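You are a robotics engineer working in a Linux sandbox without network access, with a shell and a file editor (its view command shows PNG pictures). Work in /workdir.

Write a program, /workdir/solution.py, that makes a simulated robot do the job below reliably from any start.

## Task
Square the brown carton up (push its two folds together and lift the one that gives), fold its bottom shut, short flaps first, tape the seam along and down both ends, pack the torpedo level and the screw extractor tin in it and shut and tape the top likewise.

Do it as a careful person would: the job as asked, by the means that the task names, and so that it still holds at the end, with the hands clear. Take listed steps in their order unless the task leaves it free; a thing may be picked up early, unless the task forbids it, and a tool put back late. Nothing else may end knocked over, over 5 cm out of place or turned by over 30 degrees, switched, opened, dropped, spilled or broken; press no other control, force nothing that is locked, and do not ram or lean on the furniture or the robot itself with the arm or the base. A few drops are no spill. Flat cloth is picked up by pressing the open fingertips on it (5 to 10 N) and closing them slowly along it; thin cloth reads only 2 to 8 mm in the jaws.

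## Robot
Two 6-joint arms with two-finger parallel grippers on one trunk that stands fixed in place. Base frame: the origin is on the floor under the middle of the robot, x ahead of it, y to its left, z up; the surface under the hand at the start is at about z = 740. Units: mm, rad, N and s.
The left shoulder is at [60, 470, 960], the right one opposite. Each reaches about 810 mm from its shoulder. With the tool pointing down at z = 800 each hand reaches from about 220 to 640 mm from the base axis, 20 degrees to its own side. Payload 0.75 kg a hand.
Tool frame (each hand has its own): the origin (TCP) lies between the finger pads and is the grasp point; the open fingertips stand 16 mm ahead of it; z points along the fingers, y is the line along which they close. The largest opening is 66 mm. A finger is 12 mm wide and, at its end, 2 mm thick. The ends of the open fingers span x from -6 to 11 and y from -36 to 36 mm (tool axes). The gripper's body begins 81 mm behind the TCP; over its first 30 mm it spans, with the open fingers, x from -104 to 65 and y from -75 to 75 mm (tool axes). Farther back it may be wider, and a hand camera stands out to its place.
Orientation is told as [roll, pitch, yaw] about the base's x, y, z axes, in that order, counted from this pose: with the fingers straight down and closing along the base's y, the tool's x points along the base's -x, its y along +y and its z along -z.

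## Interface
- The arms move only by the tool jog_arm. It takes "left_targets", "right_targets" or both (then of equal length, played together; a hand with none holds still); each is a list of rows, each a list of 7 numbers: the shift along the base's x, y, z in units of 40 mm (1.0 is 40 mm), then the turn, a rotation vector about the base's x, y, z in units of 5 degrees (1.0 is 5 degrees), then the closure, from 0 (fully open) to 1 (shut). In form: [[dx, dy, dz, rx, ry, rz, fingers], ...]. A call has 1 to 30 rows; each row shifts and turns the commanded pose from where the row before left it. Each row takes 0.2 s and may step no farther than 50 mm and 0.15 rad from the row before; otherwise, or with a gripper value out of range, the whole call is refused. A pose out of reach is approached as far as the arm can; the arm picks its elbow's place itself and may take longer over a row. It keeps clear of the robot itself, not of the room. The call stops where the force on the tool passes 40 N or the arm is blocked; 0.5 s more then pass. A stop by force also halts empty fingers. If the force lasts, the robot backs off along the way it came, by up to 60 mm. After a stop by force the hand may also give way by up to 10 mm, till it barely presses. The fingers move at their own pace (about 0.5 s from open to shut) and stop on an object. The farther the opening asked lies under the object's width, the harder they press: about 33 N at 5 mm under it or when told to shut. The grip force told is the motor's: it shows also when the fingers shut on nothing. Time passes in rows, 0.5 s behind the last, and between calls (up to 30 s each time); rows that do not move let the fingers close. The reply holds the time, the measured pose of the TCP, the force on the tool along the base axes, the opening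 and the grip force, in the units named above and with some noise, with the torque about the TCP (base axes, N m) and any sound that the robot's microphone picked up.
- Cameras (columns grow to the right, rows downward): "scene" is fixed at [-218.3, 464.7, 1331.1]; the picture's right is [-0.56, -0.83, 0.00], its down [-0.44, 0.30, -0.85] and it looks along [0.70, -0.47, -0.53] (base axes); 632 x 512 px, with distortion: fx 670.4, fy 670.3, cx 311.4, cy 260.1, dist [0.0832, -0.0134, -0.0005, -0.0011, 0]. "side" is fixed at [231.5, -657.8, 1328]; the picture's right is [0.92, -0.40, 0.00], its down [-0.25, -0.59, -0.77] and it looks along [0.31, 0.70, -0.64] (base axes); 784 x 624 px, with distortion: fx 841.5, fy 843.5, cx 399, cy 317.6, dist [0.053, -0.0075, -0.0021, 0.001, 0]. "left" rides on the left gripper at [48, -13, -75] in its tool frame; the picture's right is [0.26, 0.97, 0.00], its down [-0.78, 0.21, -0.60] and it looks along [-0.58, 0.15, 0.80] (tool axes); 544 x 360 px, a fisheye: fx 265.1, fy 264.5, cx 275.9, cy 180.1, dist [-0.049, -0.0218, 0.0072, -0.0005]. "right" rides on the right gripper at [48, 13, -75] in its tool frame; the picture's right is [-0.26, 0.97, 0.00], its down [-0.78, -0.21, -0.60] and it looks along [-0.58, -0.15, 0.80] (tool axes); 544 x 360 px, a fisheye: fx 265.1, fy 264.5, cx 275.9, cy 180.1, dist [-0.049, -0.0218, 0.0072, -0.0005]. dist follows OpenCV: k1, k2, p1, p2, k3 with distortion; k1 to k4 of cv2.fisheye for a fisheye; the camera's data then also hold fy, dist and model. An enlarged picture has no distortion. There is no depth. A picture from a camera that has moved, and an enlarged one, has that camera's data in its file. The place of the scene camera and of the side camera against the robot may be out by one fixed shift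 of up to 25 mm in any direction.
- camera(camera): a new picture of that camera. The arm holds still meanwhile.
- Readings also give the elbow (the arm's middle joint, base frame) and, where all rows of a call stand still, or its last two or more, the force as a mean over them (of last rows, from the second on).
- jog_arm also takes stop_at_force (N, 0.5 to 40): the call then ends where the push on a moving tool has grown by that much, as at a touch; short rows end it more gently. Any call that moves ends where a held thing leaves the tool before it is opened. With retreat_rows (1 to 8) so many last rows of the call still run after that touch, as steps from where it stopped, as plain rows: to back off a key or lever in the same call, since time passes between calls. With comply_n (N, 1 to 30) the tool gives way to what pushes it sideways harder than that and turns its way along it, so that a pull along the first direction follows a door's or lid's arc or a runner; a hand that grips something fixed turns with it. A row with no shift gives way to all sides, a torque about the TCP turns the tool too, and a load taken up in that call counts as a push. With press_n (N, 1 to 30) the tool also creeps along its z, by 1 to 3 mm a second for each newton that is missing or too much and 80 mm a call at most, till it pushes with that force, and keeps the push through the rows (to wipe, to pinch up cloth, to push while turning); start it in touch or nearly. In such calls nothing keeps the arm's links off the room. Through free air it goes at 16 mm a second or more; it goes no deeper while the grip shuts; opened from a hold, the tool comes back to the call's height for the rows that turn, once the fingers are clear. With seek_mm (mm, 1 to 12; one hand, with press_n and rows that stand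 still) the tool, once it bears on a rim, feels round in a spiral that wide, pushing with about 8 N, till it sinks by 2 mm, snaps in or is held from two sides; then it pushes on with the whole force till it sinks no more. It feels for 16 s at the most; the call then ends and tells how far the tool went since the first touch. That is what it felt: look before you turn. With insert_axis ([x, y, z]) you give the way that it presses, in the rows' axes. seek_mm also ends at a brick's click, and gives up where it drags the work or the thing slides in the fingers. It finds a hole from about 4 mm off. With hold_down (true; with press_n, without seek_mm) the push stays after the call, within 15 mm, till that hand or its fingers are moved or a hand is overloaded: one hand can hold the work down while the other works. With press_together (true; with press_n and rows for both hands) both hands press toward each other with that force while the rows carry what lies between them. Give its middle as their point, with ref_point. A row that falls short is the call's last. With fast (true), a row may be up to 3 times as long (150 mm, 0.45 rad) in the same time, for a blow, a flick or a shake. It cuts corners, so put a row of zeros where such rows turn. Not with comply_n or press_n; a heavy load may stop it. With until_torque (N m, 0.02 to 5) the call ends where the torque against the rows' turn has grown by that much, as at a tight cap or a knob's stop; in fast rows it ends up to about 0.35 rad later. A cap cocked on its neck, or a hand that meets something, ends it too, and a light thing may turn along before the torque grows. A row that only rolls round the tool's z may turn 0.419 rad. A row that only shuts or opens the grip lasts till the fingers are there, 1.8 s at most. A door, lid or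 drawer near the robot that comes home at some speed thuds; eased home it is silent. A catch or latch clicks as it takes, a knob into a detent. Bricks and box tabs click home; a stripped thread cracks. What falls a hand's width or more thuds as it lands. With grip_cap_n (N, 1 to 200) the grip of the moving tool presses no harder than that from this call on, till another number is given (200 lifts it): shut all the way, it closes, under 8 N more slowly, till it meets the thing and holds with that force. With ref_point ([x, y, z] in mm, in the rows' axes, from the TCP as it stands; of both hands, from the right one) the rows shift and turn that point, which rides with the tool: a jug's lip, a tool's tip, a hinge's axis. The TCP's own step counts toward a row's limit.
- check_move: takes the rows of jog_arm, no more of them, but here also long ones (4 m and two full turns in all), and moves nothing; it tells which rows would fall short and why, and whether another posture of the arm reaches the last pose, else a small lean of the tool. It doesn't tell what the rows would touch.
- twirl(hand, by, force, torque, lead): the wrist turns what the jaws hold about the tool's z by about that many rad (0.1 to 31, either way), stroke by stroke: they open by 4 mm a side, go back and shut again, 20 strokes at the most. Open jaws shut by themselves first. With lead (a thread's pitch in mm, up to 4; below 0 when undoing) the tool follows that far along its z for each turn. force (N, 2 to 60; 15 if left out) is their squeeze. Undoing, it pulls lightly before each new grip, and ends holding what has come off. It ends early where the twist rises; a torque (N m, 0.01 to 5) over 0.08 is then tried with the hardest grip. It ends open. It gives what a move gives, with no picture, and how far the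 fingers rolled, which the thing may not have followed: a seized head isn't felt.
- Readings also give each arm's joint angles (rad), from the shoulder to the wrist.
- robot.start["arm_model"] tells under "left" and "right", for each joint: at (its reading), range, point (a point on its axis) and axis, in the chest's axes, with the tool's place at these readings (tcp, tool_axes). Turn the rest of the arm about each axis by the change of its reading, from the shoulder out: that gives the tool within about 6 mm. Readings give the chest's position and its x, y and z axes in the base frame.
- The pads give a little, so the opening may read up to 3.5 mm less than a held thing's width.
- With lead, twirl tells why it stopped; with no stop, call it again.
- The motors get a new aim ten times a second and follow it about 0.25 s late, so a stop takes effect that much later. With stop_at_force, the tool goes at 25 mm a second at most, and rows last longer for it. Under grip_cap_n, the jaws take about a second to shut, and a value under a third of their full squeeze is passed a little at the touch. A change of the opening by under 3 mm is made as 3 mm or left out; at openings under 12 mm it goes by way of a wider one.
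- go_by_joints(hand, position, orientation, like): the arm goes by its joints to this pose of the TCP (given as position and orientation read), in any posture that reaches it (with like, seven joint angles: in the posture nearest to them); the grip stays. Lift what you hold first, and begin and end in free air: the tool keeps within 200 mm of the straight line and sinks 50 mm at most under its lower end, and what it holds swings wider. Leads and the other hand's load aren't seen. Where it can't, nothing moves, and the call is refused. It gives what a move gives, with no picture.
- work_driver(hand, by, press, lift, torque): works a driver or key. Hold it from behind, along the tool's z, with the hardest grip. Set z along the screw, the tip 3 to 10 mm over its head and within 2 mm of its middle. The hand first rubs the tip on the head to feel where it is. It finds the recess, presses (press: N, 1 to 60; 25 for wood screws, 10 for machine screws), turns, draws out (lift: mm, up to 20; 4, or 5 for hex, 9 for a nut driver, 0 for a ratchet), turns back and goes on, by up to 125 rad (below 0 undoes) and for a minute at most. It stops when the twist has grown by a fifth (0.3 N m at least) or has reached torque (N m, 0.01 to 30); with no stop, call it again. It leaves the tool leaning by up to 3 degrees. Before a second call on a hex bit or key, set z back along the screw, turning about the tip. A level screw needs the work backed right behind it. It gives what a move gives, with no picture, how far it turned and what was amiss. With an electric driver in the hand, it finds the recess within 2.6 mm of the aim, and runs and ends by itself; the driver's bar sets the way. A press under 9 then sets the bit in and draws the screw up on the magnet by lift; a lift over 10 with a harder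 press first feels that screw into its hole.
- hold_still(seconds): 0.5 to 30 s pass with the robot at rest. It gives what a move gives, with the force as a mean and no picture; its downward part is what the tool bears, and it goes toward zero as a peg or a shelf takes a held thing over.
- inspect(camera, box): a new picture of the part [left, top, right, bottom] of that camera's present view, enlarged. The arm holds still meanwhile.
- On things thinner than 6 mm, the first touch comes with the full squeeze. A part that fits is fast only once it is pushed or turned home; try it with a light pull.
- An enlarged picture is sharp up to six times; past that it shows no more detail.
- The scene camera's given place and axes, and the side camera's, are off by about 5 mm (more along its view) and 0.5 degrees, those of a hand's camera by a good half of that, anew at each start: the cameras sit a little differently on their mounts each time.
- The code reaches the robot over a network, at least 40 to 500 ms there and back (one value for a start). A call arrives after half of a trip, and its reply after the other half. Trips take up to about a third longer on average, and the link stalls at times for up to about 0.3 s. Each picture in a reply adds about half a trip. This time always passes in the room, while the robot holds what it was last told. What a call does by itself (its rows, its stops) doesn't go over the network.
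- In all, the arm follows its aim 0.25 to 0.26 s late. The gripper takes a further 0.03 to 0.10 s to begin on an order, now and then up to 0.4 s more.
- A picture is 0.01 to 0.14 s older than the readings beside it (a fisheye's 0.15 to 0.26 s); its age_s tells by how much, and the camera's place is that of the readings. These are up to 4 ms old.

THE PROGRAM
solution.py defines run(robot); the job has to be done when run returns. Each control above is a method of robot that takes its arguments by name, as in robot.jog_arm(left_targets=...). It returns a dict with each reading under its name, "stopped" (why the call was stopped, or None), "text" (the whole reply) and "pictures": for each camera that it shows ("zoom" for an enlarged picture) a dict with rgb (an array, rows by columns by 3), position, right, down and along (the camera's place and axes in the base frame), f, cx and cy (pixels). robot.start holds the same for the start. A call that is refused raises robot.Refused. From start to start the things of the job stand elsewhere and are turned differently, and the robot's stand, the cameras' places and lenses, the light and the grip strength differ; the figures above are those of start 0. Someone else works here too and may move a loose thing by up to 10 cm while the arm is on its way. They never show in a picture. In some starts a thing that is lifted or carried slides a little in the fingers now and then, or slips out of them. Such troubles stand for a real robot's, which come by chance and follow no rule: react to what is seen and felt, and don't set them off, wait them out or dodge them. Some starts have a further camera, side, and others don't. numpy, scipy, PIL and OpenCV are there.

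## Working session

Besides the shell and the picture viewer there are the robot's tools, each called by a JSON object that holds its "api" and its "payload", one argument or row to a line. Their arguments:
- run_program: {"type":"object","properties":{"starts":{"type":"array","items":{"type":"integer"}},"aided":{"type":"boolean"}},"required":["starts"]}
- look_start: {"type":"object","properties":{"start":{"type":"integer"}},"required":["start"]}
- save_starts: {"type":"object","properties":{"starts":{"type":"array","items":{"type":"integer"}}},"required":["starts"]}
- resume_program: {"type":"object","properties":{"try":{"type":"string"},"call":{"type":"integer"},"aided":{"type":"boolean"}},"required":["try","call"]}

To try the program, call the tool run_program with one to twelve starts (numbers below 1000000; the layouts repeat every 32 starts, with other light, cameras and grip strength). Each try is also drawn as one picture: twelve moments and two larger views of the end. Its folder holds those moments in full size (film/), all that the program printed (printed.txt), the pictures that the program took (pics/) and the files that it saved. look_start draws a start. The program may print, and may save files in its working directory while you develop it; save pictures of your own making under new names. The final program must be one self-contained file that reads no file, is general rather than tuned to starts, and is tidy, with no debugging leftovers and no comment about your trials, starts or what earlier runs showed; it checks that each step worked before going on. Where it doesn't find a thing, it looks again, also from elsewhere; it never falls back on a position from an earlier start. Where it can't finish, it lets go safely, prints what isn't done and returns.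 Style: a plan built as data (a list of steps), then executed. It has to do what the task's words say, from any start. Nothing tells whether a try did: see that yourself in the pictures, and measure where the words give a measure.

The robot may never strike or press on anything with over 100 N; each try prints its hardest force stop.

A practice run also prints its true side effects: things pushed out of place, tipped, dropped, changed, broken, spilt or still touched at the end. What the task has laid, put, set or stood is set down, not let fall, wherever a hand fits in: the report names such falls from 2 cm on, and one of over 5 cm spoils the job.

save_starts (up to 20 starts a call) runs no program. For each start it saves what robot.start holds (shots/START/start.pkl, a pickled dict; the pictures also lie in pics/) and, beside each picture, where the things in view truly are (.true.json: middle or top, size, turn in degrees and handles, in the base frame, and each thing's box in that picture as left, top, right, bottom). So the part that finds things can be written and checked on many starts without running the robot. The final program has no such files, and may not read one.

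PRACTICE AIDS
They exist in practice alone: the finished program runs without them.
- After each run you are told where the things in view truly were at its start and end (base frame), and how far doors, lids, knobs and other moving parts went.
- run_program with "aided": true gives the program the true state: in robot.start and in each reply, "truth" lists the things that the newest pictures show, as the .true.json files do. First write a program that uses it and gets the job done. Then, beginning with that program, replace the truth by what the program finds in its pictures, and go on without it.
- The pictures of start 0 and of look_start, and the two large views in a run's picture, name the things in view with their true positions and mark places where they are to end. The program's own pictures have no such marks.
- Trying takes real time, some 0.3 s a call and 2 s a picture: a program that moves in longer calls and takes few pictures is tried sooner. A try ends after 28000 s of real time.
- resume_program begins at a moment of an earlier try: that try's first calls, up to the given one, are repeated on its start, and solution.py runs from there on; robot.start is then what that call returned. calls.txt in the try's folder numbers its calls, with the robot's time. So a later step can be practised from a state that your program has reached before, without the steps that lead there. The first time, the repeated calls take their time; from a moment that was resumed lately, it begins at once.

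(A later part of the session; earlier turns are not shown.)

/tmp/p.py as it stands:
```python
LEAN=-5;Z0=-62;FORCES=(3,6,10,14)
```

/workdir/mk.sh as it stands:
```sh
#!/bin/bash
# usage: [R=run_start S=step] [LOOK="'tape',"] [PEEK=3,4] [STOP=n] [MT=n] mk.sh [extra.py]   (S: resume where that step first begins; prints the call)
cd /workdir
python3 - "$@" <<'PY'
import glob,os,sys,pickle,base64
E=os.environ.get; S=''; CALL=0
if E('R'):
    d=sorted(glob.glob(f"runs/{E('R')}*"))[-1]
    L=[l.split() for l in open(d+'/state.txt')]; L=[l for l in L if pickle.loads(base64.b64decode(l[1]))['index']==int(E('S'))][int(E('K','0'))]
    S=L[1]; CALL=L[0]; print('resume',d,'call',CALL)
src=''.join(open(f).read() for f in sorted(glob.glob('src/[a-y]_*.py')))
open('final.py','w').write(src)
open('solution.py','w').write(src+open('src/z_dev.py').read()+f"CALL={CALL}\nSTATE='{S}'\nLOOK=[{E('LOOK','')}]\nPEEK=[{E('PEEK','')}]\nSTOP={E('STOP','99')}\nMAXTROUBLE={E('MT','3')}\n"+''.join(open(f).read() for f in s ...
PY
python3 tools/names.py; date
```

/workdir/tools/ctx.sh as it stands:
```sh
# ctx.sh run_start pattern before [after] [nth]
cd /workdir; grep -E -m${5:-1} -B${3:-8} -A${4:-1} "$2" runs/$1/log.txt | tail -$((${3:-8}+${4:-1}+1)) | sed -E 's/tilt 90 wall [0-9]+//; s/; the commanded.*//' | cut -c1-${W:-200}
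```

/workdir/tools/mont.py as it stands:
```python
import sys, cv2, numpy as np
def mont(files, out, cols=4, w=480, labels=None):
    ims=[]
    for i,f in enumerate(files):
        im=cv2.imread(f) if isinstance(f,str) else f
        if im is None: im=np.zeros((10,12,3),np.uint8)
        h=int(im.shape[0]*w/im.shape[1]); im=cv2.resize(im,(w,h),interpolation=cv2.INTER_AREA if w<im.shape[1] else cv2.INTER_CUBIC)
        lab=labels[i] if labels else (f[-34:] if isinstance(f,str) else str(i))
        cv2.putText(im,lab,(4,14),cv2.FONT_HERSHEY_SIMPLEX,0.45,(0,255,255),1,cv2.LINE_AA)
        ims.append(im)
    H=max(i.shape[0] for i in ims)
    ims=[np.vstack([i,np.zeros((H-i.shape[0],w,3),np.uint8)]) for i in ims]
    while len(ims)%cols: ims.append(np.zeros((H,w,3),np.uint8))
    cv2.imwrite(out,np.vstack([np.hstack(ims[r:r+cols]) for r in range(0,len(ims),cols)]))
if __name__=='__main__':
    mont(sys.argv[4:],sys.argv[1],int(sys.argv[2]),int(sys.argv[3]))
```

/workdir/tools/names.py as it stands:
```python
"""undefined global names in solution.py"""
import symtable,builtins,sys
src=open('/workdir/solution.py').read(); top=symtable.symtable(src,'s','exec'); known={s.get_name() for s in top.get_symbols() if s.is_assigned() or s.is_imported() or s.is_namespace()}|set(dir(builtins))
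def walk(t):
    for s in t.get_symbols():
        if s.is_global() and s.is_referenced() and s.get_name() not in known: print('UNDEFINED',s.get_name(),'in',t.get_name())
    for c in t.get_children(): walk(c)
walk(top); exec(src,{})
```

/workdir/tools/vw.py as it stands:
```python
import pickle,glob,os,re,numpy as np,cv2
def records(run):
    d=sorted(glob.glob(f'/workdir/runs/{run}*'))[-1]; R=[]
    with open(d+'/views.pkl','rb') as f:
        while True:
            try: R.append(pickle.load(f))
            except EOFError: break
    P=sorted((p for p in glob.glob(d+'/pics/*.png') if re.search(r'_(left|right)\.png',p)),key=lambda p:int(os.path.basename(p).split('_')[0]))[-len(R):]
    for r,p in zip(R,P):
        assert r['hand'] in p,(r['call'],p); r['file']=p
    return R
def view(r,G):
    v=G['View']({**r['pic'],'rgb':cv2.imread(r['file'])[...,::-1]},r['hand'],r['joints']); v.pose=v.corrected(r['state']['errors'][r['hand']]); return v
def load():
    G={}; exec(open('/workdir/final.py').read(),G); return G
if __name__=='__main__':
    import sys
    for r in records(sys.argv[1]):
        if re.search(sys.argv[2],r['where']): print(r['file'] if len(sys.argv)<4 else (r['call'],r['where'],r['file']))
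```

```bash
cd /workdir && tools/ctx.sh 071_start3 CHECK 16 1; echo; for k in 1 2 3; do W=150 tools/ctx.sh 071_start6 CHECK 4 1 $k; echo; done; grep -E "STEP" runs/071_start6/log.txt | cut -c1-60 | tr '\n' ';'
```

```text
m tape:23 #163 | r(531 -186 1127) e(0 1 -7) F(21 7 5) w22
m tape:24 #164 | r(529 -188 1124) e(-2 -1 2) F(15 5 17) w22 TEXT heard: rip
m tape:25 #165 | r(431 -136 1118) e(-8 3 0) F(14 6 13) w22 TEXT heard: rip, rip, rip
m tape:26 #166 | l(271 -32 1000) e(1 -2 -8) F(4 -17 1) w66
m tape:27 #167 | l(386 5 993) e(2 2 3) F(-15 12 -3) w66
m tape:28 #168 | l(377 -27 947) e(-3 0 8) F(5 -3 10) w66
m tape:29 #169 | l(375 -29 947) e(-5 -2 8) F(8 -7 26) w66
m tape:30 #171 | r(134 14 1055) e(-13 5 -13)(-3 1 3) F(4 -9 -4) w22 TEXT heard: rip
m tape:31 #172 | r(117 23 1078) e(-8 1 10)(-1 -1 3) F(5 -14 -6) w22
m tape:32 #173 | r(129 19 1052) e(3 -1 0) F(0 0 0) w22
m tape:33 #174 | r(147 10 1038) e(11 -5 -9) F(-9 17 -5) w23
m tape:34 #175 | r(149 7 999) e(13 -9 -6) F(-5 5 2) w23
m tape:35 #176 | r(199 -16 1052) e(5 -1 1) F(-4 16 -2) w23
m tape:36 #177 | r(162 10 1145) e(-2 9 -5) F(0 0 -12) w23
m tape:38 #178 | l(378 -29 991) e(-2 -2 -9) F(-1 1 -8) w66
m tape:39 #179 | l(384 330 1055) e(4 0 15) F(13 -7 4) w66
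CHECK FAILED
   true ? z876  bottom 90 90 90 90 top 0 ? ? ? | inhand (-6 -24 46)(2 -14 -7) roller (-5 206 32) lean 23 side -2 steer 3 #180

m slide_flat:9 #66 | r(400 -180 804) e(0 0 -6) F(-2 -2 -8) w66
m lies_ready:1 #67 | r(385 -177 973) e(5 3 0) F(0 0 -7) w66 | l(379 332 1040) e(-1 2 0) F(9 -4 3) w66
  see lies_ready:1 (390 -89 13 88 0 0 0 0) share 0.93 [0.97 0.88] n 215
   true (390 -90) 13 z742 tilt 0 wall 2 bottom 0 0 0 0 top 0 0 0 0 #69
CHECK FAILED
   true (390 -90) 13 z742 tilt 0 wall 2 bottom 0 0 0 0 top 0 0 0 0 #70

m slide_flat:9 #80 | r(401 -179 804) e(1 1 -6) F(-1 -2 -8) w66
m lies_ready:1 #81 | r(384 -178 976) e(4 2 4) F(1 0 -8) w66 | l(380 331 1039) e(0 1 -1) F(12 -6 4) w66
  see lies_ready:1 (393 -86 10 88 0 0 0 0) share 0.92 [0.96 0.89] n 210
   true (393 -86) 10 z742 tilt 0 wall 2 bottom 0 0 0 0 top 0 0 0 0 #83
CHECK FAILED
   true (393 -86) 10 z742 tilt 0 wall 2 bottom 0 0 0 0 top 0 0 0 0 #84

m tape:35 #196 | r(204 -14 1049) e(2 -1 -1) F(-4 14 -3) w23
m tape:36 #197 | r(168 10 1144) e(-3 8 -5) F(-1 2 -13) w22
m tape:38 #198 | l(385 -26 990) e(-2 -2 -9) F(-1 1 -7) w66
m tape:39 #199 | l(381 329 1053) e(1 -1 13) F(11 -6 4) w66
CHECK FAILED
   true ? z876  bottom 90 90 90 90 top 0 ? ? 2 | inhand (-4 -8 49)(0 -15 -3) roller (3 191 36) lean 27 side -1 steer 1 #200

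STEP 0 find the things t=0/0;STEP 1 slide the tape gun to its stand t=38/66;STEP 2 put the tin aside t=67/90;STEP 3 put the level aside t=87/112;STEP 4 slide the flat carton into reach t=113/138;STEP 4 slide the flat carton into reach t=137/161;STEP 4 slide the flat carton into reach t=158/180;STEP 5 square the carton up t=170/196;STEP 6 stand the carton bottom up t=214/240;STEP 7 fold the bottom's short flaps t=238/268;STEP 8 turn the carton to tape its bottom t=257/293;STEP 9 fold the bottom's long flaps t=280/318;STEP 10 take the tape gun for the bottom t=311/353;STEP 11 tape the bottom t=333/375;STEP 9 fold the bottom's long flaps t=450/498;STEP 10 take the tape gun for the bottom t=463/514;STEP 11 tape the bottom t=486/536;STEP 12 lay the tape gun down and check the bottom's tape t=;STEP 13 turn the carton back t=613/666;STEP 14 turn the carton over t=637/691;STEP 15 pack the tin t=671/728;STEP 16 pack the level t=713/765;STEP 17 fold the top's short flaps t=752/802;STEP 18 turn the carton to tape its top t=787/836;STEP 19 fold the top's long flaps t=810/859;STEP 20 take the tape gun for the top t=842/895;STEP 21 tape the top t=865/919;STEP 22 lay the tape gun down and check the top's tape t=941;STEP 23 put the tape gun back in its place t=992/1045;STEP 24 bring the hands clear t=1015/1062;
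```

```bash
cd /workdir && awk '/TROUBLE/{c++} c>=2' runs/071_start5/log.txt | grep -vE "^m let_go:1[049] |^m long_flaps" | sed -E 's/tilt 90 wall [0-9]+//; s/; the commanded.*//' | cut -c1-170 | head -70
```

```text
TROUBLE stopped in row 13 (right hand): the arm was blocked
   true (322 -84) 63 z876  bottom 90 90 90 90 top 0 0 1 -1 | inhand (-3 55 71)(-11 -21 14) roller (-41 -138 -26) lean 17 side -10 steer -10 #206
Trouble in the step 'tape the bottom': stopped in row 13 (right hand): the arm was blocked
m let_go:17/put_back:4 #209 | r(550 -384 1243) e(-1 -2 1) F(-15 2 -15) w22 TEXT heard: snap
m let_go:17/put_back:4 #210 | r(579 -390 1321) e(0 8 -5)(-4 4 1) F(-8 1 -7) w22
m let_go:17/put_back:4 #211 | r(478 -596 857) e(-12 -1 13) F(3 -1 1) w22
m let_go:17/put_back:5 #212 | r(490 -593 796) e(0 1 2) F(-12 4 4) w22
m let_go:17/put_back:6 #213 | r(491 -596 767) e(0 -1 1) F(-10 5 7) w22
m let_go:17/put_back:7/release:4 #214 | r(492 -597 768) e(2 -2 1) F(-5 1 6) w62
m let_go:17/put_back:8 #215 | r(492 -594 840) e(1 1 -4) F(-3 0 -8) w65
STEP 9 fold the bottom's long flaps t=459/520
  see long_flaps:13 (316 -46 76 -3 89 92 89 95) share 0.91 [0.82 0.97] n 189 RUMMAGED 0.59
   true (314 -46) 76 z876  bottom 90 90 90 90 top 0 0 1 -1 #221
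  see long_flaps:13 (316 -47 76 -3 89 94 91 95) share 0.89 [0.87 0.91] n 174
   true (314 -46) 76 z876  bottom 90 90 90 90 top 0 0 1 -1 #224
  see long_flaps_down:1 (318 -48 75 -3 90 92 88 90) share 0.80 [0.73 0.86] n 135
   true (315 -47) 76 z876  bottom 90 90 90 90 top 0 0 1 0 #229
   true (315 -47) 76 z876  bottom 90 90 90 90 top 0 0 1 0 #230
STEP 10 take the tape gun for the bottom t=477/543
m fetch_gun:3/take:11 #232 | r(485 -593 842) e(-5 1 -1) F(13 -6 -6) w65
  find e gun (696 -582) 13 w22 ['0.76/65', '0.44/34'] err (0 0) -0.1 tilt 0
m fetch_gun:3/take:13 #234 | r(487 -596 900) e(1 -3 0) F(-1 1 -8) w65
TROUBLE the tape gun can't be gripped where it lies
   true (315 -47) 76 z876  bottom 90 90 90 90 top 0 0 1 0 #235
Trouble in the step 'take the tape gun for the bottom': the tape gun can't be gripped where it lies
STEP 9 fold the bottom's long flaps t=508/575
  see long_flaps:13 (313 -39 78 -3 89 95 90 90) share 0.90 [0.86 0.94] n 178
   true (312 -38) 78 z876  bottom 90 90 90 90 top 0 0 -1 1 #243
  see long_flaps_down:1 (315 -41 78 -3 91 92 89 90) share 0.81 [0.74 0.86] n 142
   true (312 -40) 78 z876  bottom 90 90 90 90 top 0 0 0 0 #248
   true (312 -40) 78 z876  bottom 90 90 90 90 top 0 0 0 0 #249
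STEP 10 take the tape gun for the bottom t=522/596
m fetch_gun:2/shift_gun:2/take:11 #250 | r(501 -592 912) e(-7 1 -6) F(18 -4 0) w65
  find e gun (695 -587) 12 w22 ['0.73/58', '0.96/27'] err (-2 -4) -1.1 tilt 0
m fetch_gun:2/shift_gun:2/take:16 #252 | r(504 -594 820) e(-2 -1 2) F(5 0 4) w65
m fetch_gun:2/shift_gun:2/take:17 #253 | r(508 -593 819) e(1 1 1) F(-14 4 2) w65
  again e gun (3 0 0) 0.81/48 err (0 -4) -1.3 tilt 0
m fetch_gun:2/shift_gun:2/take:21 #255 | r(505 -594 769) e(-1 0 1) F(2 0 4) w52
m fetch_gun:2/shift_gun:2/take:24 #256 | r(504 -594 768) e(-1 0 -2) F(4 -2 6) w22
m fetch_gun:2/shift_gun:5/bring:3 #257 | r(470 -593 778) e(0 2 -2) F(15 -4 -1) w22
m fetch_gun:2/shift_gun:5/bring:4 #258 | r(472 -595 778) e(2 0 13) F(0 2 18) w22
m fetch_gun:2/shift_gun:5/bring:5/release:4 #259 | r(469 -595 769) e(-3 -1 -8) F(3 -1 4) w42
m fetch_gun:2/shift_gun:5/bring:7 #260 | r(472 -597 894) e(3 -1 -5) F(-2 1 -8) w42
m fetch_gun:2/shift_gun:5/bring:8 #261 | r(471 -594 918) e(1 1 0) F(-2 0 -8) w66
m fetch_gun:3/take:11 #262 | r(507 -472 1158) e(5 -1 -1) F(0 0 -7) w66
m fetch_gun:3/take:11 #263 | r(578 -393 1332) e(0 3 2)(-1 3 1) F(-7 0 -8) w66
m fetch_gun:3/take:11 #264 | r(463 -595 847) e(-7 0 4) F(2 -2 4) w66
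  find e gun (677 -580) 13 w22 ['0.70/61', '0.47/34'] err (-1 1) 0.1 tilt 0
m fetch_gun:3/take:13 #266 | r(465 -597 897) e(2 -2 -3) F(-1 1 -9) w66
m fetch_gun:3/take:11 #267 | r(487 -587 844) e(-1 3 1) F(-10 5 4) w66
  find e gun (677 -581) 13 w22 ['0.66/62', '0.52/33'] err (-1 0) 0.1 tilt 0
m fetch_gun:3/take:16 #269 | r(488 -593 801) e(0 -2 3) F(0 -1 5) w66
m fetch_gun:3/take:17 #270 | r(490 -591 798) e(1 0 0) F(4 -2 5) w66
  again e gun (1 -1 0) 0.63/47 err (0 -1) -0.0 tilt 0
m fetch_gun:3/take:21 #272 | r(488 -592 768) e(-1 0 0) F(-7 3 6) w52
m fetch_gun:3/take:24 #273 | r(488 -592 767) e(0 0 0) F(-9 5 6) w22
m fetch_gun:4 #274 | r(484 -593 832) e(-3 -1 -11) F(-1 1 -13) w22
STEP 11 tape the bottom t=571/646
m tape:13 #275 | r(601 -400 1321) e(22 -2 -7) F(1 2 -10) w22
m tape:13 #276 | r(450 -392 1162) e(-10 0 7)(0 6 1) F(9 -1 -5) w22
m tape:13 #277 | r(490 -76 1157) e(-1 3 -5) F(-20 -15 -18) w22 WARN {'right beyond': 2}
  gun (19 0 -2 51) 0.72/55 -> inhand (-19 0 -3)(0 1 0)
   true (313 -39) 78 z876  bottom 90 90 90 90 top 0 0 0 1 | inhand (4 -2 -5)(1 2 0) roller (3 -166 36) lean 5 side 2 steer 1 #278
m tape:17 #279 | r(512 -87 1042) e(-5 -4 1) F(4 2 2) w22
m tape:18 #280 | r(505 -79 1037) e(0 1 -4) F(5 3 -3) w22
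m tape:20 #281 | r(481 -69 1029) e(-12 9 -12)(-1 1 3) F(26 12 0) w23
m tape:21 #282 | r(478 -65 1105) e(-15 13 7)(0 0 3) F(-17 -16 -18) w23 TEXT heard: rip
m tape:22 #283 | r(497 -77 1125) e(4 1 4) F(-25 -15 -19) w22
m tape:23 #284 | r(485 -78 1107) e(8 -4 -10) F(28 15 7) w22
m tape:24 #285 | r(482 -80 1077) e(4 -5 -28)(-3 1 0) F(27 11 5) w22 TEXT heard: rip
```

```bash
cd /workdir && cat tools/fake.py | head -70
```

```text
"""kinematic dry run on the 32 layouts: python3 tools/fake.py layout [grep]"""
import sys, pickle, builtins, os, warnings; warnings.simplefilter('ignore')
os.chdir('/tmp'); exec(open('/workdir/solution.py').read())
OUT=[]
def print(*a,**k): OUT.append(' '.join(map(str,a)))
class Fake:
    class Refused(Exception): pass
    def __init__(s,start):
        s.start=pickle.load(open(f'/workdir/shots/{start}/start.pkl','rb')); s.r={k:v for k,v in s.start.items() if k!='pictures'}
        a=Arms(s); s.P={h:a.pose(h) for h in HANDS}; s.Q={h:[] for h in HANDS}
    def jog_arm(s,**kw):
        for h in HANDS:
            for row in kw.get(h+'_targets',[]):
                P=turn(np.radians(np.array(row[3:6])*5))@s.P[h]; P[:3,3]=place(s.P[h])+np.array(row[:3])*40; s.P[h]=P
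                q=joints_for(h,P,1); s.Q[h].append([*np.degrees(q),stretch(h,P)]); w=66*(1-row[6])
                f=sys._getframe(); 
                while f and f.f_code.co_name!='take': f=f.f_back
                t=f.f_locals['thing'] if f else JOB.load[h] and JOB.load[h].thing
                if t and t.hand==h: w=max(w,t.forms[0].width)
                s.r={**s.r,h+'_position':place(P).copy(),h+'_orientation':Rotation.from_matrix((P@DOWN)[:3,:3]).as_euler('xyz'),h+'_joint angles':np.insert(q,2,0),h+'_width':w}
        s.r['time_s']+=0.2*len(kw.get('left_targets',kw.get('right_targets')))+0.7; s.r['text']='time_s\nheard: rip, snap' if JOB.load['right'] else 'time_s'; s.r['stopped']=None
        return s.r
    def camera(s,camera): return {'pictures':{camera:s.start['pictures'][camera]},'text':'','stopped':None}
if sys.argv[1]=='smoke':
    # every line runs with real vision calls on meaningless pictures
    _f=_fit; _fd=_find; LAY=pickle.load(open('/tmp/lay.pkl','rb'))[1]; STATE=''; MAXTROUBLE=999; TRIES=1
    def _fit(views,shape,guess,*a,**k): f=_f(views,shape,guess,*a,**{**k,'reaches':(3,)}); return Fit(np.array(guess,float),0.9,f.shares*0+0.9,99)
    def search(*a): return 370,-200,0,1
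    def _find(views,thing): return JOB.things.get(thing.name) or Sighting(LAY.get(thing.name,LAY['gun']),thing.forms[0])
    def mount_error(v): return np.zeros(3)
    JOB=Dev(Fake(1)); JOB.aided=True; FRICTION=FRICTION*0; STIFFNESS=STIFFNESS*1e6
    for i,st in enumerate(PLAN):
        st=traced(i,st)
        try: st.do(JOB,*st.arguments); st.worked(JOB,*st.arguments)
        except Trouble as e: let_go(JOB)
    builtins.print('\n'.join(l for l in OUT if 'TROUBLE' in l or 'FAILED' in l or 'STEP 2' in l)); sys.exit()
FRICTION=FRICTION*0; STIFFNESS=STIFFNESS*1e6
class Dry(Dev):
    def dump(s): pass
    def view(s,h): return None
    def outside(s): pass
    def see_carton(s,v): return True
    def spot(s,t): return True
def refine(v,t,r): return r,Fit(np.zeros(3),1,[1],99)
def gun_in_hand(job): return on_handle(50)
PACKED=set()
def packed(job,thing,side):
    job.look(lambda: {"left": over_floor(job, side, 60, 240, 0, 6), "right": fork("right", job.carton, 0, 215, 35, -90)}); return False
for n in sys.argv[1].split(','):
    L=pickle.load(open('/tmp/lay.pkl','rb'))[int(n)]; OUT.clear()
    JOB=job=Dry(Fake(int(n))); C=L['carton']; job.carton=C
    job.things={T.name:Sighting(L.get(T.name if T is not GUN else 'gun',at(C[0,3]+190,C[1,3]-450,TABLE)@rz(heading(C))),T.forms[0]) for T in (LEVEL,TIN,GUN)}
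    job.swing({h:lookout(h,*LOOKOUTS[h][-1]) for h in HANDS})
    for i,st in enumerate(PLAN[1:int(os.environ.get('STOP',99))],1):
        try:
            st.do(job,*st.arguments); ok=True if st.worked.__name__ in ('packed',) else st.worked(job,*st.arguments)
        except Trouble as e: ok=str(e)
        o='%s %2d %-12s %s t=%3d'%(n,i,st.do.__name__[:12],ok,job.reply['time_s'])
        for h in HANDS:
            Q=np.array(job.robot.r.Q[h]); job.robot.r.Q[h]=[]
            o+=' | '+h[0]+(' '.join('%4d..%-4d'%(Q[:,i].min(),Q[:,i].max()) for i in (2,3,4,5,6)) if len(Q) else ' '*54)
        if len(sys.argv)<3 or ok is not True and not ok is np.True_: builtins.print(o)
        for l in OUT:
            if 'WARN' in l: builtins.print('      ',n,l.split()[1],l[l.index('WARN'):])
        OUT.clear()
```

```bash
cd /workdir && for Y in -20 -12 12 20; do echo "SQUARING=at(400,-85,TABLE)@rz($Y)" > /tmp/p.py; ./mk.sh /tmp/p.py >/dev/null; echo yaw $Y; STOP=7 python3 tools/fake.py 1 | grep -E "^1  [56]|square|stand" | cut -c1-170; done; grep -h "see lies_ready\|see is_square" runs/071_*/log.txt | cut -c1-70
```

```text
yaw -20
1  5 square       True t=102 | l  67..94      3..56     56..84    -22..20    452..535  | r  57..148   -72..68     24..80    -14..176   220..557 
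       1 square:33 WARN {'right limit': '(42 14 149 -73 25 176)'}
       1 square:33 WARN {'right limit': '(42 14 149 -73 25 176)'}
1  6 stand        True t=120 | l  68..115    56..121    74..87    -63..38    371..530  | r 110..153    68..131    49..94    -95..37    197..393 
yaw -12
1  5 square       True t=101 | l  82..95      4..64     46..83    -26..20    449..491  | r  56..145   -82..65     19..81    -20..168   234..558 
1  6 stand        True t=119 | l  85..115    59..121    67..87    -63..38    371..481  | r 110..143    65..116    59..91    -88..37    244..393 
yaw 12
1  5 square       True t=103 | l  96..127     5..112    23..82    -50..20    319..444  | r  57..125   -48..54      6..86    -25..102   327..557 
1  6 stand        True t=121 | l 107..129    71..144    35..87    -81..38    310..406  | r  97..119    54..116    77..93    -64..37    356..442 
yaw 20
1  5 square       True t=104 | l  96..134     5..138    17..82    -65..21    287..444  | r  58..117   -18..52      9..91    -24..77    365..556 
1  6 stand        True t=122 | l 107..135    74..161    21..87    -86..38    285..406  | r  83..119    52..116    77..98    -64..37    356..490 
       1 stand:7 WARN {'left jump': '(44 -4 125 74 22 1)(50 39 130 160 80 -86)'}
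  see lies_ready:1 (402 -84 0 88 0 0 0 0) share 0.92 [0.97 0.88] n 184
  see is_square:1 (408 -88 -2 11 0 0 0 0) share 0.81 [0.87 0.76] n 204
  see lies_ready:1 (403 -86 0 88 0 0 0 0) share 0.92 [0.97 0.88] n 193
  see is_square:1 (409 -105 -2 9 0 0 0 0) share 0.89 [0.9  0.88] n 222
  see lies_ready:1 (399 -82 0 88 0 0 0 0) share 0.91 [0.97 0.85] n 178
  see is_square:1 (410 -88 -3 12 0 0 0 0) share 0.73 [0.86 0.61] n 183
  see lies_ready:1 (406 -85 0 88 0 0 0 0) share 0.91 [0.98 0.84] n 185
  see is_square:1 (409 -97 -2 11 0 0 0 0) share 0.85 [0.94 0.77] n 216
  see lies_ready:1 (400 -79 -1 88 0 0 0 0) share 0.93 [0.98 0.89] n 18
  see is_square:1 (407 -88 -2 11 0 0 0 0) share 0.79 [0.88 0.72] n 205
  see lies_ready:1 (390 -89 13 88 0 0 0 0) share 0.93 [0.97 0.88] n 21
  see lies_ready:1 (393 -86 10 88 0 0 0 0) share 0.92 [0.96 0.89] n 21
  see lies_ready:1 (395 -86 3 89 0 0 0 0) share 0.93 [0.96 0.89] n 203
  see is_square:1 (400 -94 2 9 0 0 0 0) share 0.89 [0.93 0.85] n 224
```

```bash
cd /workdir && grep -h "slide_flat" runs/071_start6/log.txt | cut -c1-120; grep -h "slide_flat" runs/071_start5/log.txt | cut -c1-120; python3 tools/vw.py 071_start5 gun_in_hand v; python3 tools/mont.py /tmp/m.png 3 430 $(python3 tools/vw.py 071_start5 gun_in_hand)
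```

```text
m slide_flat:3/lies_ready:1 #60 | r(481 -330 979) e(0 0 6) F(-3 -1 -5) w66 | l(384 329 1048) e(4 -1 8) F(12 -5 3) w66
  see slide_flat:3/lies_ready:1 (463 -216 23 88 0 0 0 0) share 0.89 [0.89 0.88] n 162
m slide_flat:5 #63 | r(497 -307 793) e(-3 -4 -2) F(-12 -5 4) w66
m slide_flat:6 #64 | r(500 -303 771) e(0 0 1) F(-9 -5 16) w66
m slide_flat:7 #65 | r(402 -184 771) e(2 -4 1) F(-3 -6 4) w66
m slide_flat:9 #66 | r(400 -180 804) e(0 0 -6) F(-2 -2 -8) w66
m slide_flat:3/lies_ready:1 #74 | r(392 -182 971) e(0 -1 -1) F(-10 -9 -2) w66 | l(382 330 1040) e(2 0 0) F(-10 4 -4) w66
  see slide_flat:3/lies_ready:1 (390 -90 13 88 0 0 0 0) share 0.93 [0.97 0.89] n 194
m slide_flat:5 #77 | r(407 -186 794) e(-5 -4 -1) F(3 3 4) w66
m slide_flat:6 #78 | r(412 -183 770) e(-1 -1 0) F(-12 -9 14) w66
m slide_flat:7 #79 | r(403 -182 770) e(3 -2 0) F(13 7 4) w66
m slide_flat:9 #80 | r(401 -179 804) e(1 1 -6) F(-1 -2 -8) w66
m slide_flat:3/lies_ready:1 #88 | r(387 -183 973) e(-2 -3 0) F(-10 -9 -2) w66 | l(380 331 1037) e(0 1 -3) F(9 -4 2) w66
  see slide_flat:3/lies_ready:1 (393 -86 10 88 0 0 0 0) share 0.93 [0.97 0.89] n 192
m slide_flat:5 #91 | r(407 -180 797) e(-2 -1 2) F(1 2 5) w66
m slide_flat:6 #92 | r(408 -181 770) e(-1 -2 0) F(-8 -6 17) w66
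m slide_flat:7 #93 | r(403 -182 771) e(3 -2 1) F(13 8 6) w66
m slide_flat:9 #94 | r(401 -179 802) e(1 1 -8) F(0 -1 -8) w66
m slide_flat:3/lies_ready:1 #62 | r(325 -157 973) e(-1 0 0) F(0 -1 -8) w66 | l(384 329 1048) e(4 -1 8) F(12 -5 2) w66
  see slide_flat:3/lies_ready:1 (368 -64 -13 88 0 0 0 0) share 0.93 [0.95 0.9 ] n 161
m slide_flat:5 #65 | r(345 -161 800) e(-1 -4 5) F(3 4 5) w66
m slide_flat:6 #66 | r(344 -157 770) e(-2 -1 0) F(-9 -12 15) w65
m slide_flat:7 #67 | r(395 -175 770) e(-5 5 0) F(-15 -7 15) w66
m slide_flat:9 #68 | r(400 -179 803) e(0 1 -7) F(-2 -2 -7) w66
(152, 'tape:15/gun_in_hand:1/gun_in_hand:2', '/workdir/runs/071_start5/pics/184_left.png')
(197, 'tape:15/gun_in_hand:1/gun_in_hand:2', '/workdir/runs/071_start5/pics/234_left.png')
(278, 'tape:15/gun_in_hand:1/gun_in_hand:2', '/workdir/runs/071_start5/pics/322_left.png')
```

View /tmp/m.png

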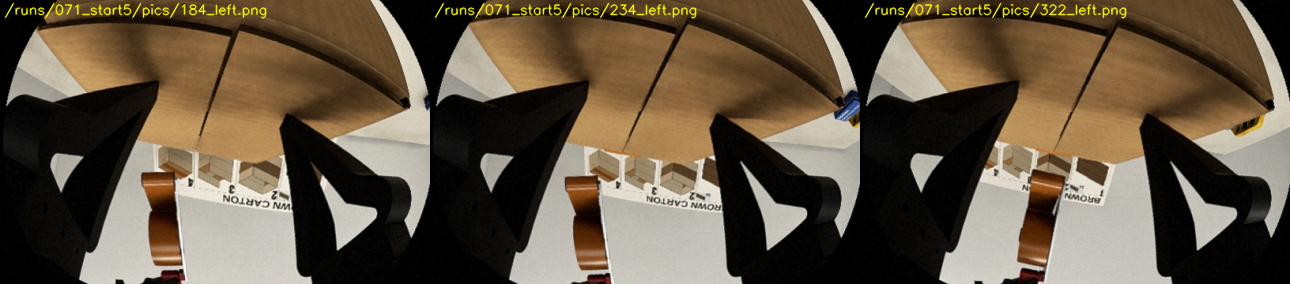

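```bash
cd /workdir; wc -l src/*.py; cat src/a_arms.py
```

```text
  285 src/a_arms.py
  333 src/b_sight.py
  283 src/c_things.py
  255 src/d_carton.py
  164 src/e_tape.py
   87 src/f_plan.py
  142 src/z_dev.py
 1549 total
"""Erects the brown carton, packs the torpedo level and the screw extractor tin in it and tapes it shut.

The job is the list PLAN at the end of this file. Everything is found with the two hand cameras.
"""
from collections import Counter, namedtuple
from contextlib import suppress
from copy import copy
from itertools import product

import cv2
import numpy as np
from scipy.ndimage import map_coordinates
from scipy.spatial.transform import Rotation

# ---------------------------------------------------------------- geometry
# Poses are 4 x 4 matrices; lengths are in mm and angles in degrees unless noted.


def at(x=0.0, y=0.0, z=0.0):
    pose = np.eye(4)
    pose[:3, 3] = x, y, z
    return pose


def turn(rotvec):
    pose = np.eye(4)
    pose[:3, :3] = cv2.Rodrigues(np.asarray(rotvec, float))[0]
    return pose


def rx(angle):
    return turn([np.radians(angle), 0, 0])


def ry(angle):
    return turn([0, np.radians(angle), 0])


def rz(angle):
    return turn([0, 0, np.radians(angle)])


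def inv(pose):
    return np.linalg.inv(pose)


def place(pose):
    return pose[:3, 3]


def heading(pose):
    return np.degrees(np.arctan2(pose[1, 0], pose[0, 0]))


def carry(pose, points):
    return np.asarray(points, float) @ pose[:3, :3].T + pose[:3, 3]


def between(a, b):
    """Shift and rotation vector (rad), in base axes, that lead from pose a to pose b."""
    return place(b) - place(a), Rotation.from_matrix(b[:3, :3] @ a[:3, :3].T).as_rotvec()


def blend(a, b, part):
    shift, rotvec = between(a, b)
    pose = turn(rotvec * part) @ a
    pose[:3, 3] = place(a) + shift * part
    return pose


def sind(angle):
    return np.sin(np.radians(angle))


def cosd(angle):
    return np.cos(np.radians(angle))


def norm(vector):
    return float(np.linalg.norm(vector))


def wrap(angle, period=360.0):
    return (angle + period / 2) % period - period / 2


# ---------------------------------------------------------------- arms

HANDS = ("left", "right")
SIDE = {"left": 1, "right": -1}
TABLE = 740.0
DOWN = np.diag([-1.0, 1.0, -1.0, 1.0])
TIPS = at(z=-16)  # pose of the fingertips -> pose of the TCP
UPPER_ARM, ELBOW_OFFSET, FOREARM, WRIST = np.hypot(300, 60), np.arctan2(60, 300), 300.0, 199.7
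REACH = 590.0  # shoulder to wrist
LIMITS = np.array([[-3.05, 3.05], [-1.81, 1.22], [0.04, 3.10], [-3.05, 3.05], [-1.83, 2.19], [-3.05, 3.05]])
FRICTION = np.array([0.003, 0.014, 0.0083, 0, 0, 0])  # rad by which each joint trails its aim
STIFFNESS = np.array([150e3, 160e3, 230e3, 120e3, 120e3, 120e3])  # N mm / rad
RAISED = np.radians([0, -4, 82])  # the first three joints of an arm that has room to turn its wrist
HOME = {hand: at(380, SIDE[hand] * 330, 1040) @ DOWN for hand in HANDS}


def shoulder(hand):
    return np.array([60.0, 470.0 * SIDE[hand], 960.0])


def stretch(hand, pose):
    return norm(carry(pose, [0, 0, -WRIST]) - shoulder(hand))


def joints_for(hand, pose, bend=1):
    """The six joint angles (rad) for a TCP pose; the sign of `bend` tells which way the wrist is bent."""
    wrist = carry(pose, [0, 0, -WRIST]) - shoulder(hand)
    span = np.clip(norm(wrist), 20.0, UPPER_ARM + FOREARM - 0.5)
    swing = np.arctan2(wrist[1], wrist[0])
    lift = (np.pi / 2 - np.arctan2(wrist[2], np.hypot(*wrist[:2]))
            - np.arccos((UPPER_ARM ** 2 + span ** 2 - FOREARM ** 2) / (2 * UPPER_ARM * span)))
    elbow = np.pi - np.arccos((UPPER_ARM ** 2 + FOREARM ** 2 - span ** 2) / (2 * UPPER_ARM * FOREARM))
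    m = (turn([0, np.pi / 2 - lift - elbow, 0]) @ turn([0, 0, -swing]) @ pose @ ry(-90))[:3, :3]
    roll, pitch, spin = np.arctan2(m[1, 0], -m[2, 0]), np.arccos(np.clip(m[0, 0], -1, 1)), np.arctan2(m[0, 1], m[0, 2])
    sign, half = -SIDE[hand], np.pi * (bend < 0)
    return np.array([sign * swing, lift - ELBOW_OFFSET, elbow + ELBOW_OFFSET,
                     wrap(sign * roll + half, 2 * np.pi), pitch * np.cos(half), wrap(sign * spin + half, 2 * np.pi)])


def links(hand, q):
    """Elbow, wrist and TCP pose for six joint angles."""
    sign = -SIDE[hand]
    base = at(*shoulder(hand)) @ turn([0, 0, sign * q[0]])
    elbow = base @ turn([0, q[1] + ELBOW_OFFSET, 0]) @ at(z=UPPER_ARM)
    wrist = elbow @ turn([0, q[2] - ELBOW_OFFSET - np.pi / 2, 0]) @ at(x=FOREARM)
    tool = wrist @ turn([sign * q[3], 0, 0]) @ turn([0, q[4], 0]) @ turn([sign * q[5], 0, 0]) @ ry(90) @ at(z=WRIST)
    return place(elbow), place(wrist), tool


def give(hand, q, force, point):
    """How far the joints' aims have to lie ahead for a point of the hand to push with this force."""
    if not np.any(force):
        return np.zeros(6)
    before = carry(links(hand, q)[2], point)
    return np.array([(carry(links(hand, q + nudge)[2], point) - before) @ force / 1e-4 for nudge in np.eye(6) * 1e-4]) / STIFFNESS


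def slack(q):
    return float(np.minimum(q - LIMITS[:, 0], LIMITS[:, 1] - q).min())


def comfortable(hand, pose):
    q = joints_for(hand, pose)
    return stretch(hand, pose) < REACH - 4 and slack(q) > 0.15 and q[4] > 0.25


def closure(width):
    return 1 - min(width, 66) / 66


class Trouble(Exception):
    """Something did not work."""


def require(condition, trouble):
    if not condition:
        raise Trouble(trouble)


class Arms:
    """Moves the hands along paths and makes up for the friction and the give of the soft joints."""

    def __init__(self, robot):
        self.robot = robot
        self.reply = robot.start
        self.heard = Counter()
        self.errors = {hand: np.zeros(12) for hand in HANDS}  # of the six joints' readings and of the camera's mount
        self.aim = {hand: self.pose(hand) for hand in HANDS}
        self.lead = {hand: np.zeros(6) for hand in HANDS}  # of the joints' aims, against friction
        self.push = {hand: np.zeros(3) for hand in HANDS}
        self.point = {hand: np.zeros(3) for hand in HANDS}  # that pushes, in the tool's axes
        self.grip = {hand: 0.0 for hand in HANDS}

    def joints(self, hand):
        return np.delete(self.reply[hand + "_joint angles"], 2)

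    def pose(self, hand):
        pose = turn(Rotation.from_euler("xyz", self.reply[hand + "_orientation"]).as_rotvec()) @ DOWN
        pose[:3, 3] = self.reply[hand + "_position"]
        q = self.joints(hand)
        return links(hand, q + np.radians(self.errors[hand][:6]))[2] @ inv(links(hand, q)[2]) @ pose

    def width(self, hand):
        return self.reply[hand + "_width"]

    def rows(self, hand, beats):
        """The rows of jog_arm for a list of (pose, closure, force)."""
        bend, zero = self.joints(hand)[4], np.radians(self.errors[hand][:6])

        def command(q):
            return links(hand, q + self.lead[hand] + give(hand, q, self.push[hand], self.point[hand]))[2]

        q = joints_for(hand, self.aim[hand], bend) - zero
        sent, rows = command(q), []
        for pose, self.grip[hand], self.push[hand] in beats:
            beyond = max(0.0, stretch(hand, pose) - REACH)
            self.aim[hand] = at(*(shoulder(hand) - carry(pose, [0, 0, -WRIST])) * beyond / (beyond + REACH)) @ pose
            before, q = q, joints_for(hand, self.aim[hand], bend) - zero
            self.lead[hand] = np.clip(self.lead[hand] + 5 * (q - before), -FRICTION, FRICTION)
            target = command(q)
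            shift, rotvec = between(sent, target)
            part = min(1.0, 49 / max(norm(shift), 1e-6), 0.147 / max(norm(rotvec), 1e-6))
            sent = blend(sent, target, part)
            rows.append([round(float(v), 5) for v in (*shift * part / 40, *np.degrees(rotvec * part) / 5, self.grip[hand])])
        return rows

    def jog(self, beats):
        try:
            self.reply = self.robot.jog_arm(**{hand + "_targets": self.rows(hand, part) for hand, part in beats.items()})
            stopped = self.reply["stopped"]
            self.heard.update(self.reply["text"].partition("heard: ")[2].split("\n")[0].split(", "))
        except self.robot.Refused as refusal:
            stopped = f"a move was refused ({refusal})"
        for hand in beats:
            if stopped or f"{hand} hand out of reach" in self.reply["text"]:
                self.aim[hand], self.lead[hand], self.push[hand] = self.pose(hand), np.zeros(6), np.zeros(3)
        require(not stopped, stopped)

    def move(self, paths, step=25.0, grip=None, push=None, touch=False, rest=0):
        """Play equally long lists of poses, one list a hand, with `step` mm a row at most and `rest` still rows.

        `grip` and `push` give, by hand, the closure and the force to end with. With `touch` the hands end against
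        something and keep their aims; in free air the next move starts from where they have got to."""
        paths = {hand: [self.aim[hand], *(path if isinstance(path, list) else [path])] for hand, path in paths.items()}
        spans = [[between(a, b) for a, b in zip(path, path[1:])] for path in paths.values()]
        counts = [int(np.ceil(max(max(norm(shift) / step, norm(rotvec) / min(0.115, step / 150), 0.1) for shift, rotvec in legs)))
                  for legs in zip(*spans)]
        total, beats = sum(counts), {}
        for hand, path in paths.items():
            poses = [blend(a, b, (k + 1) / count) for a, b, count in zip(path, path[1:], counts) for k in range(count)]
            more_grip = (grip or {}).get(hand, self.grip[hand]) - self.grip[hand]
            more_push = (push or {}).get(hand, np.zeros(3)) - self.push[hand]
            beats[hand] = [(pose, self.grip[hand] + more_grip * min(1, k / total), self.push[hand] + more_push * min(1, k / min(4, total + rest)))
                           for k, pose in enumerate(poses + path[-1:] * rest, 1)]
        for first in range(0, total + rest, 30):
            self.jog({hand: part[first:first + 30] for hand, part in beats.items()})
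        for hand in paths:
            if not touch and not self.push[hand].any():
                self.aim[hand] = self.pose(hand)

    def press(self, forces):
        """Push with these forces where the hands are."""
        self.move({hand: self.aim[hand] for hand in forces}, push=forces, rest=2)

    def fingers(self, hand, width, touch=False):
        self.move({hand: self.aim[hand]}, grip={hand: closure(width)}, touch=touch, rest=2)

    def settle(self, targets, within=2.5):
        """Creep the hands onto their targets in free air."""
        for _ in range(2):
            off = {hand: pose for hand, pose in targets.items() if norm(place(self.pose(hand)) - place(pose)) > within}
            if off:
                self.move(off, step=10)

    def swing(self, targets, grip=None):
        """Go to the targets with the joints turning evenly."""
        ends = {hand: [joints_for(hand, pose, self.joints(hand)[4]) for pose in (self.aim[hand], target)] for hand, target in targets.items()}
        for count in range(1, 200):
            paths = {hand: [links(hand, q)[2] for q in np.linspace(*pair, count + 1)] for hand, pair in ends.items()}
            legs = [between(a, b) for path in paths.values() for a, b in zip(path, path[1:])]
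            if all(norm(shift) < 38 and norm(rotvec) < 0.11 for shift, rotvec in legs):
                break
        self.move({hand: path[1:] for hand, path in paths.items()}, step=40, grip=grip, rest=1)

    def travel(self, hand, target, grip=None, high=False):
        """Swing to the target, by way of the raised arm if told so or if the wrist has far to turn."""
        wrists = [joints_for(hand, pose, self.joints(hand)[4])[3:] for pose in (self.aim[hand], target)]
        if high or abs(wrists[0][0] - wrists[1][0]) > 1:
            for wrist in wrists:
                self.swing({hand: links(hand, np.r_[RAISED, wrist])[2]})
        self.swing({hand: target}, grip)

    def view(self, hand):
        view = View(self.robot.camera(camera=hand)["pictures"][hand], hand, self.joints(hand))
        view.pose = view.corrected(self.errors[hand])
        return view

    def views(self):
        return [self.view(hand) for hand in HANDS]
```

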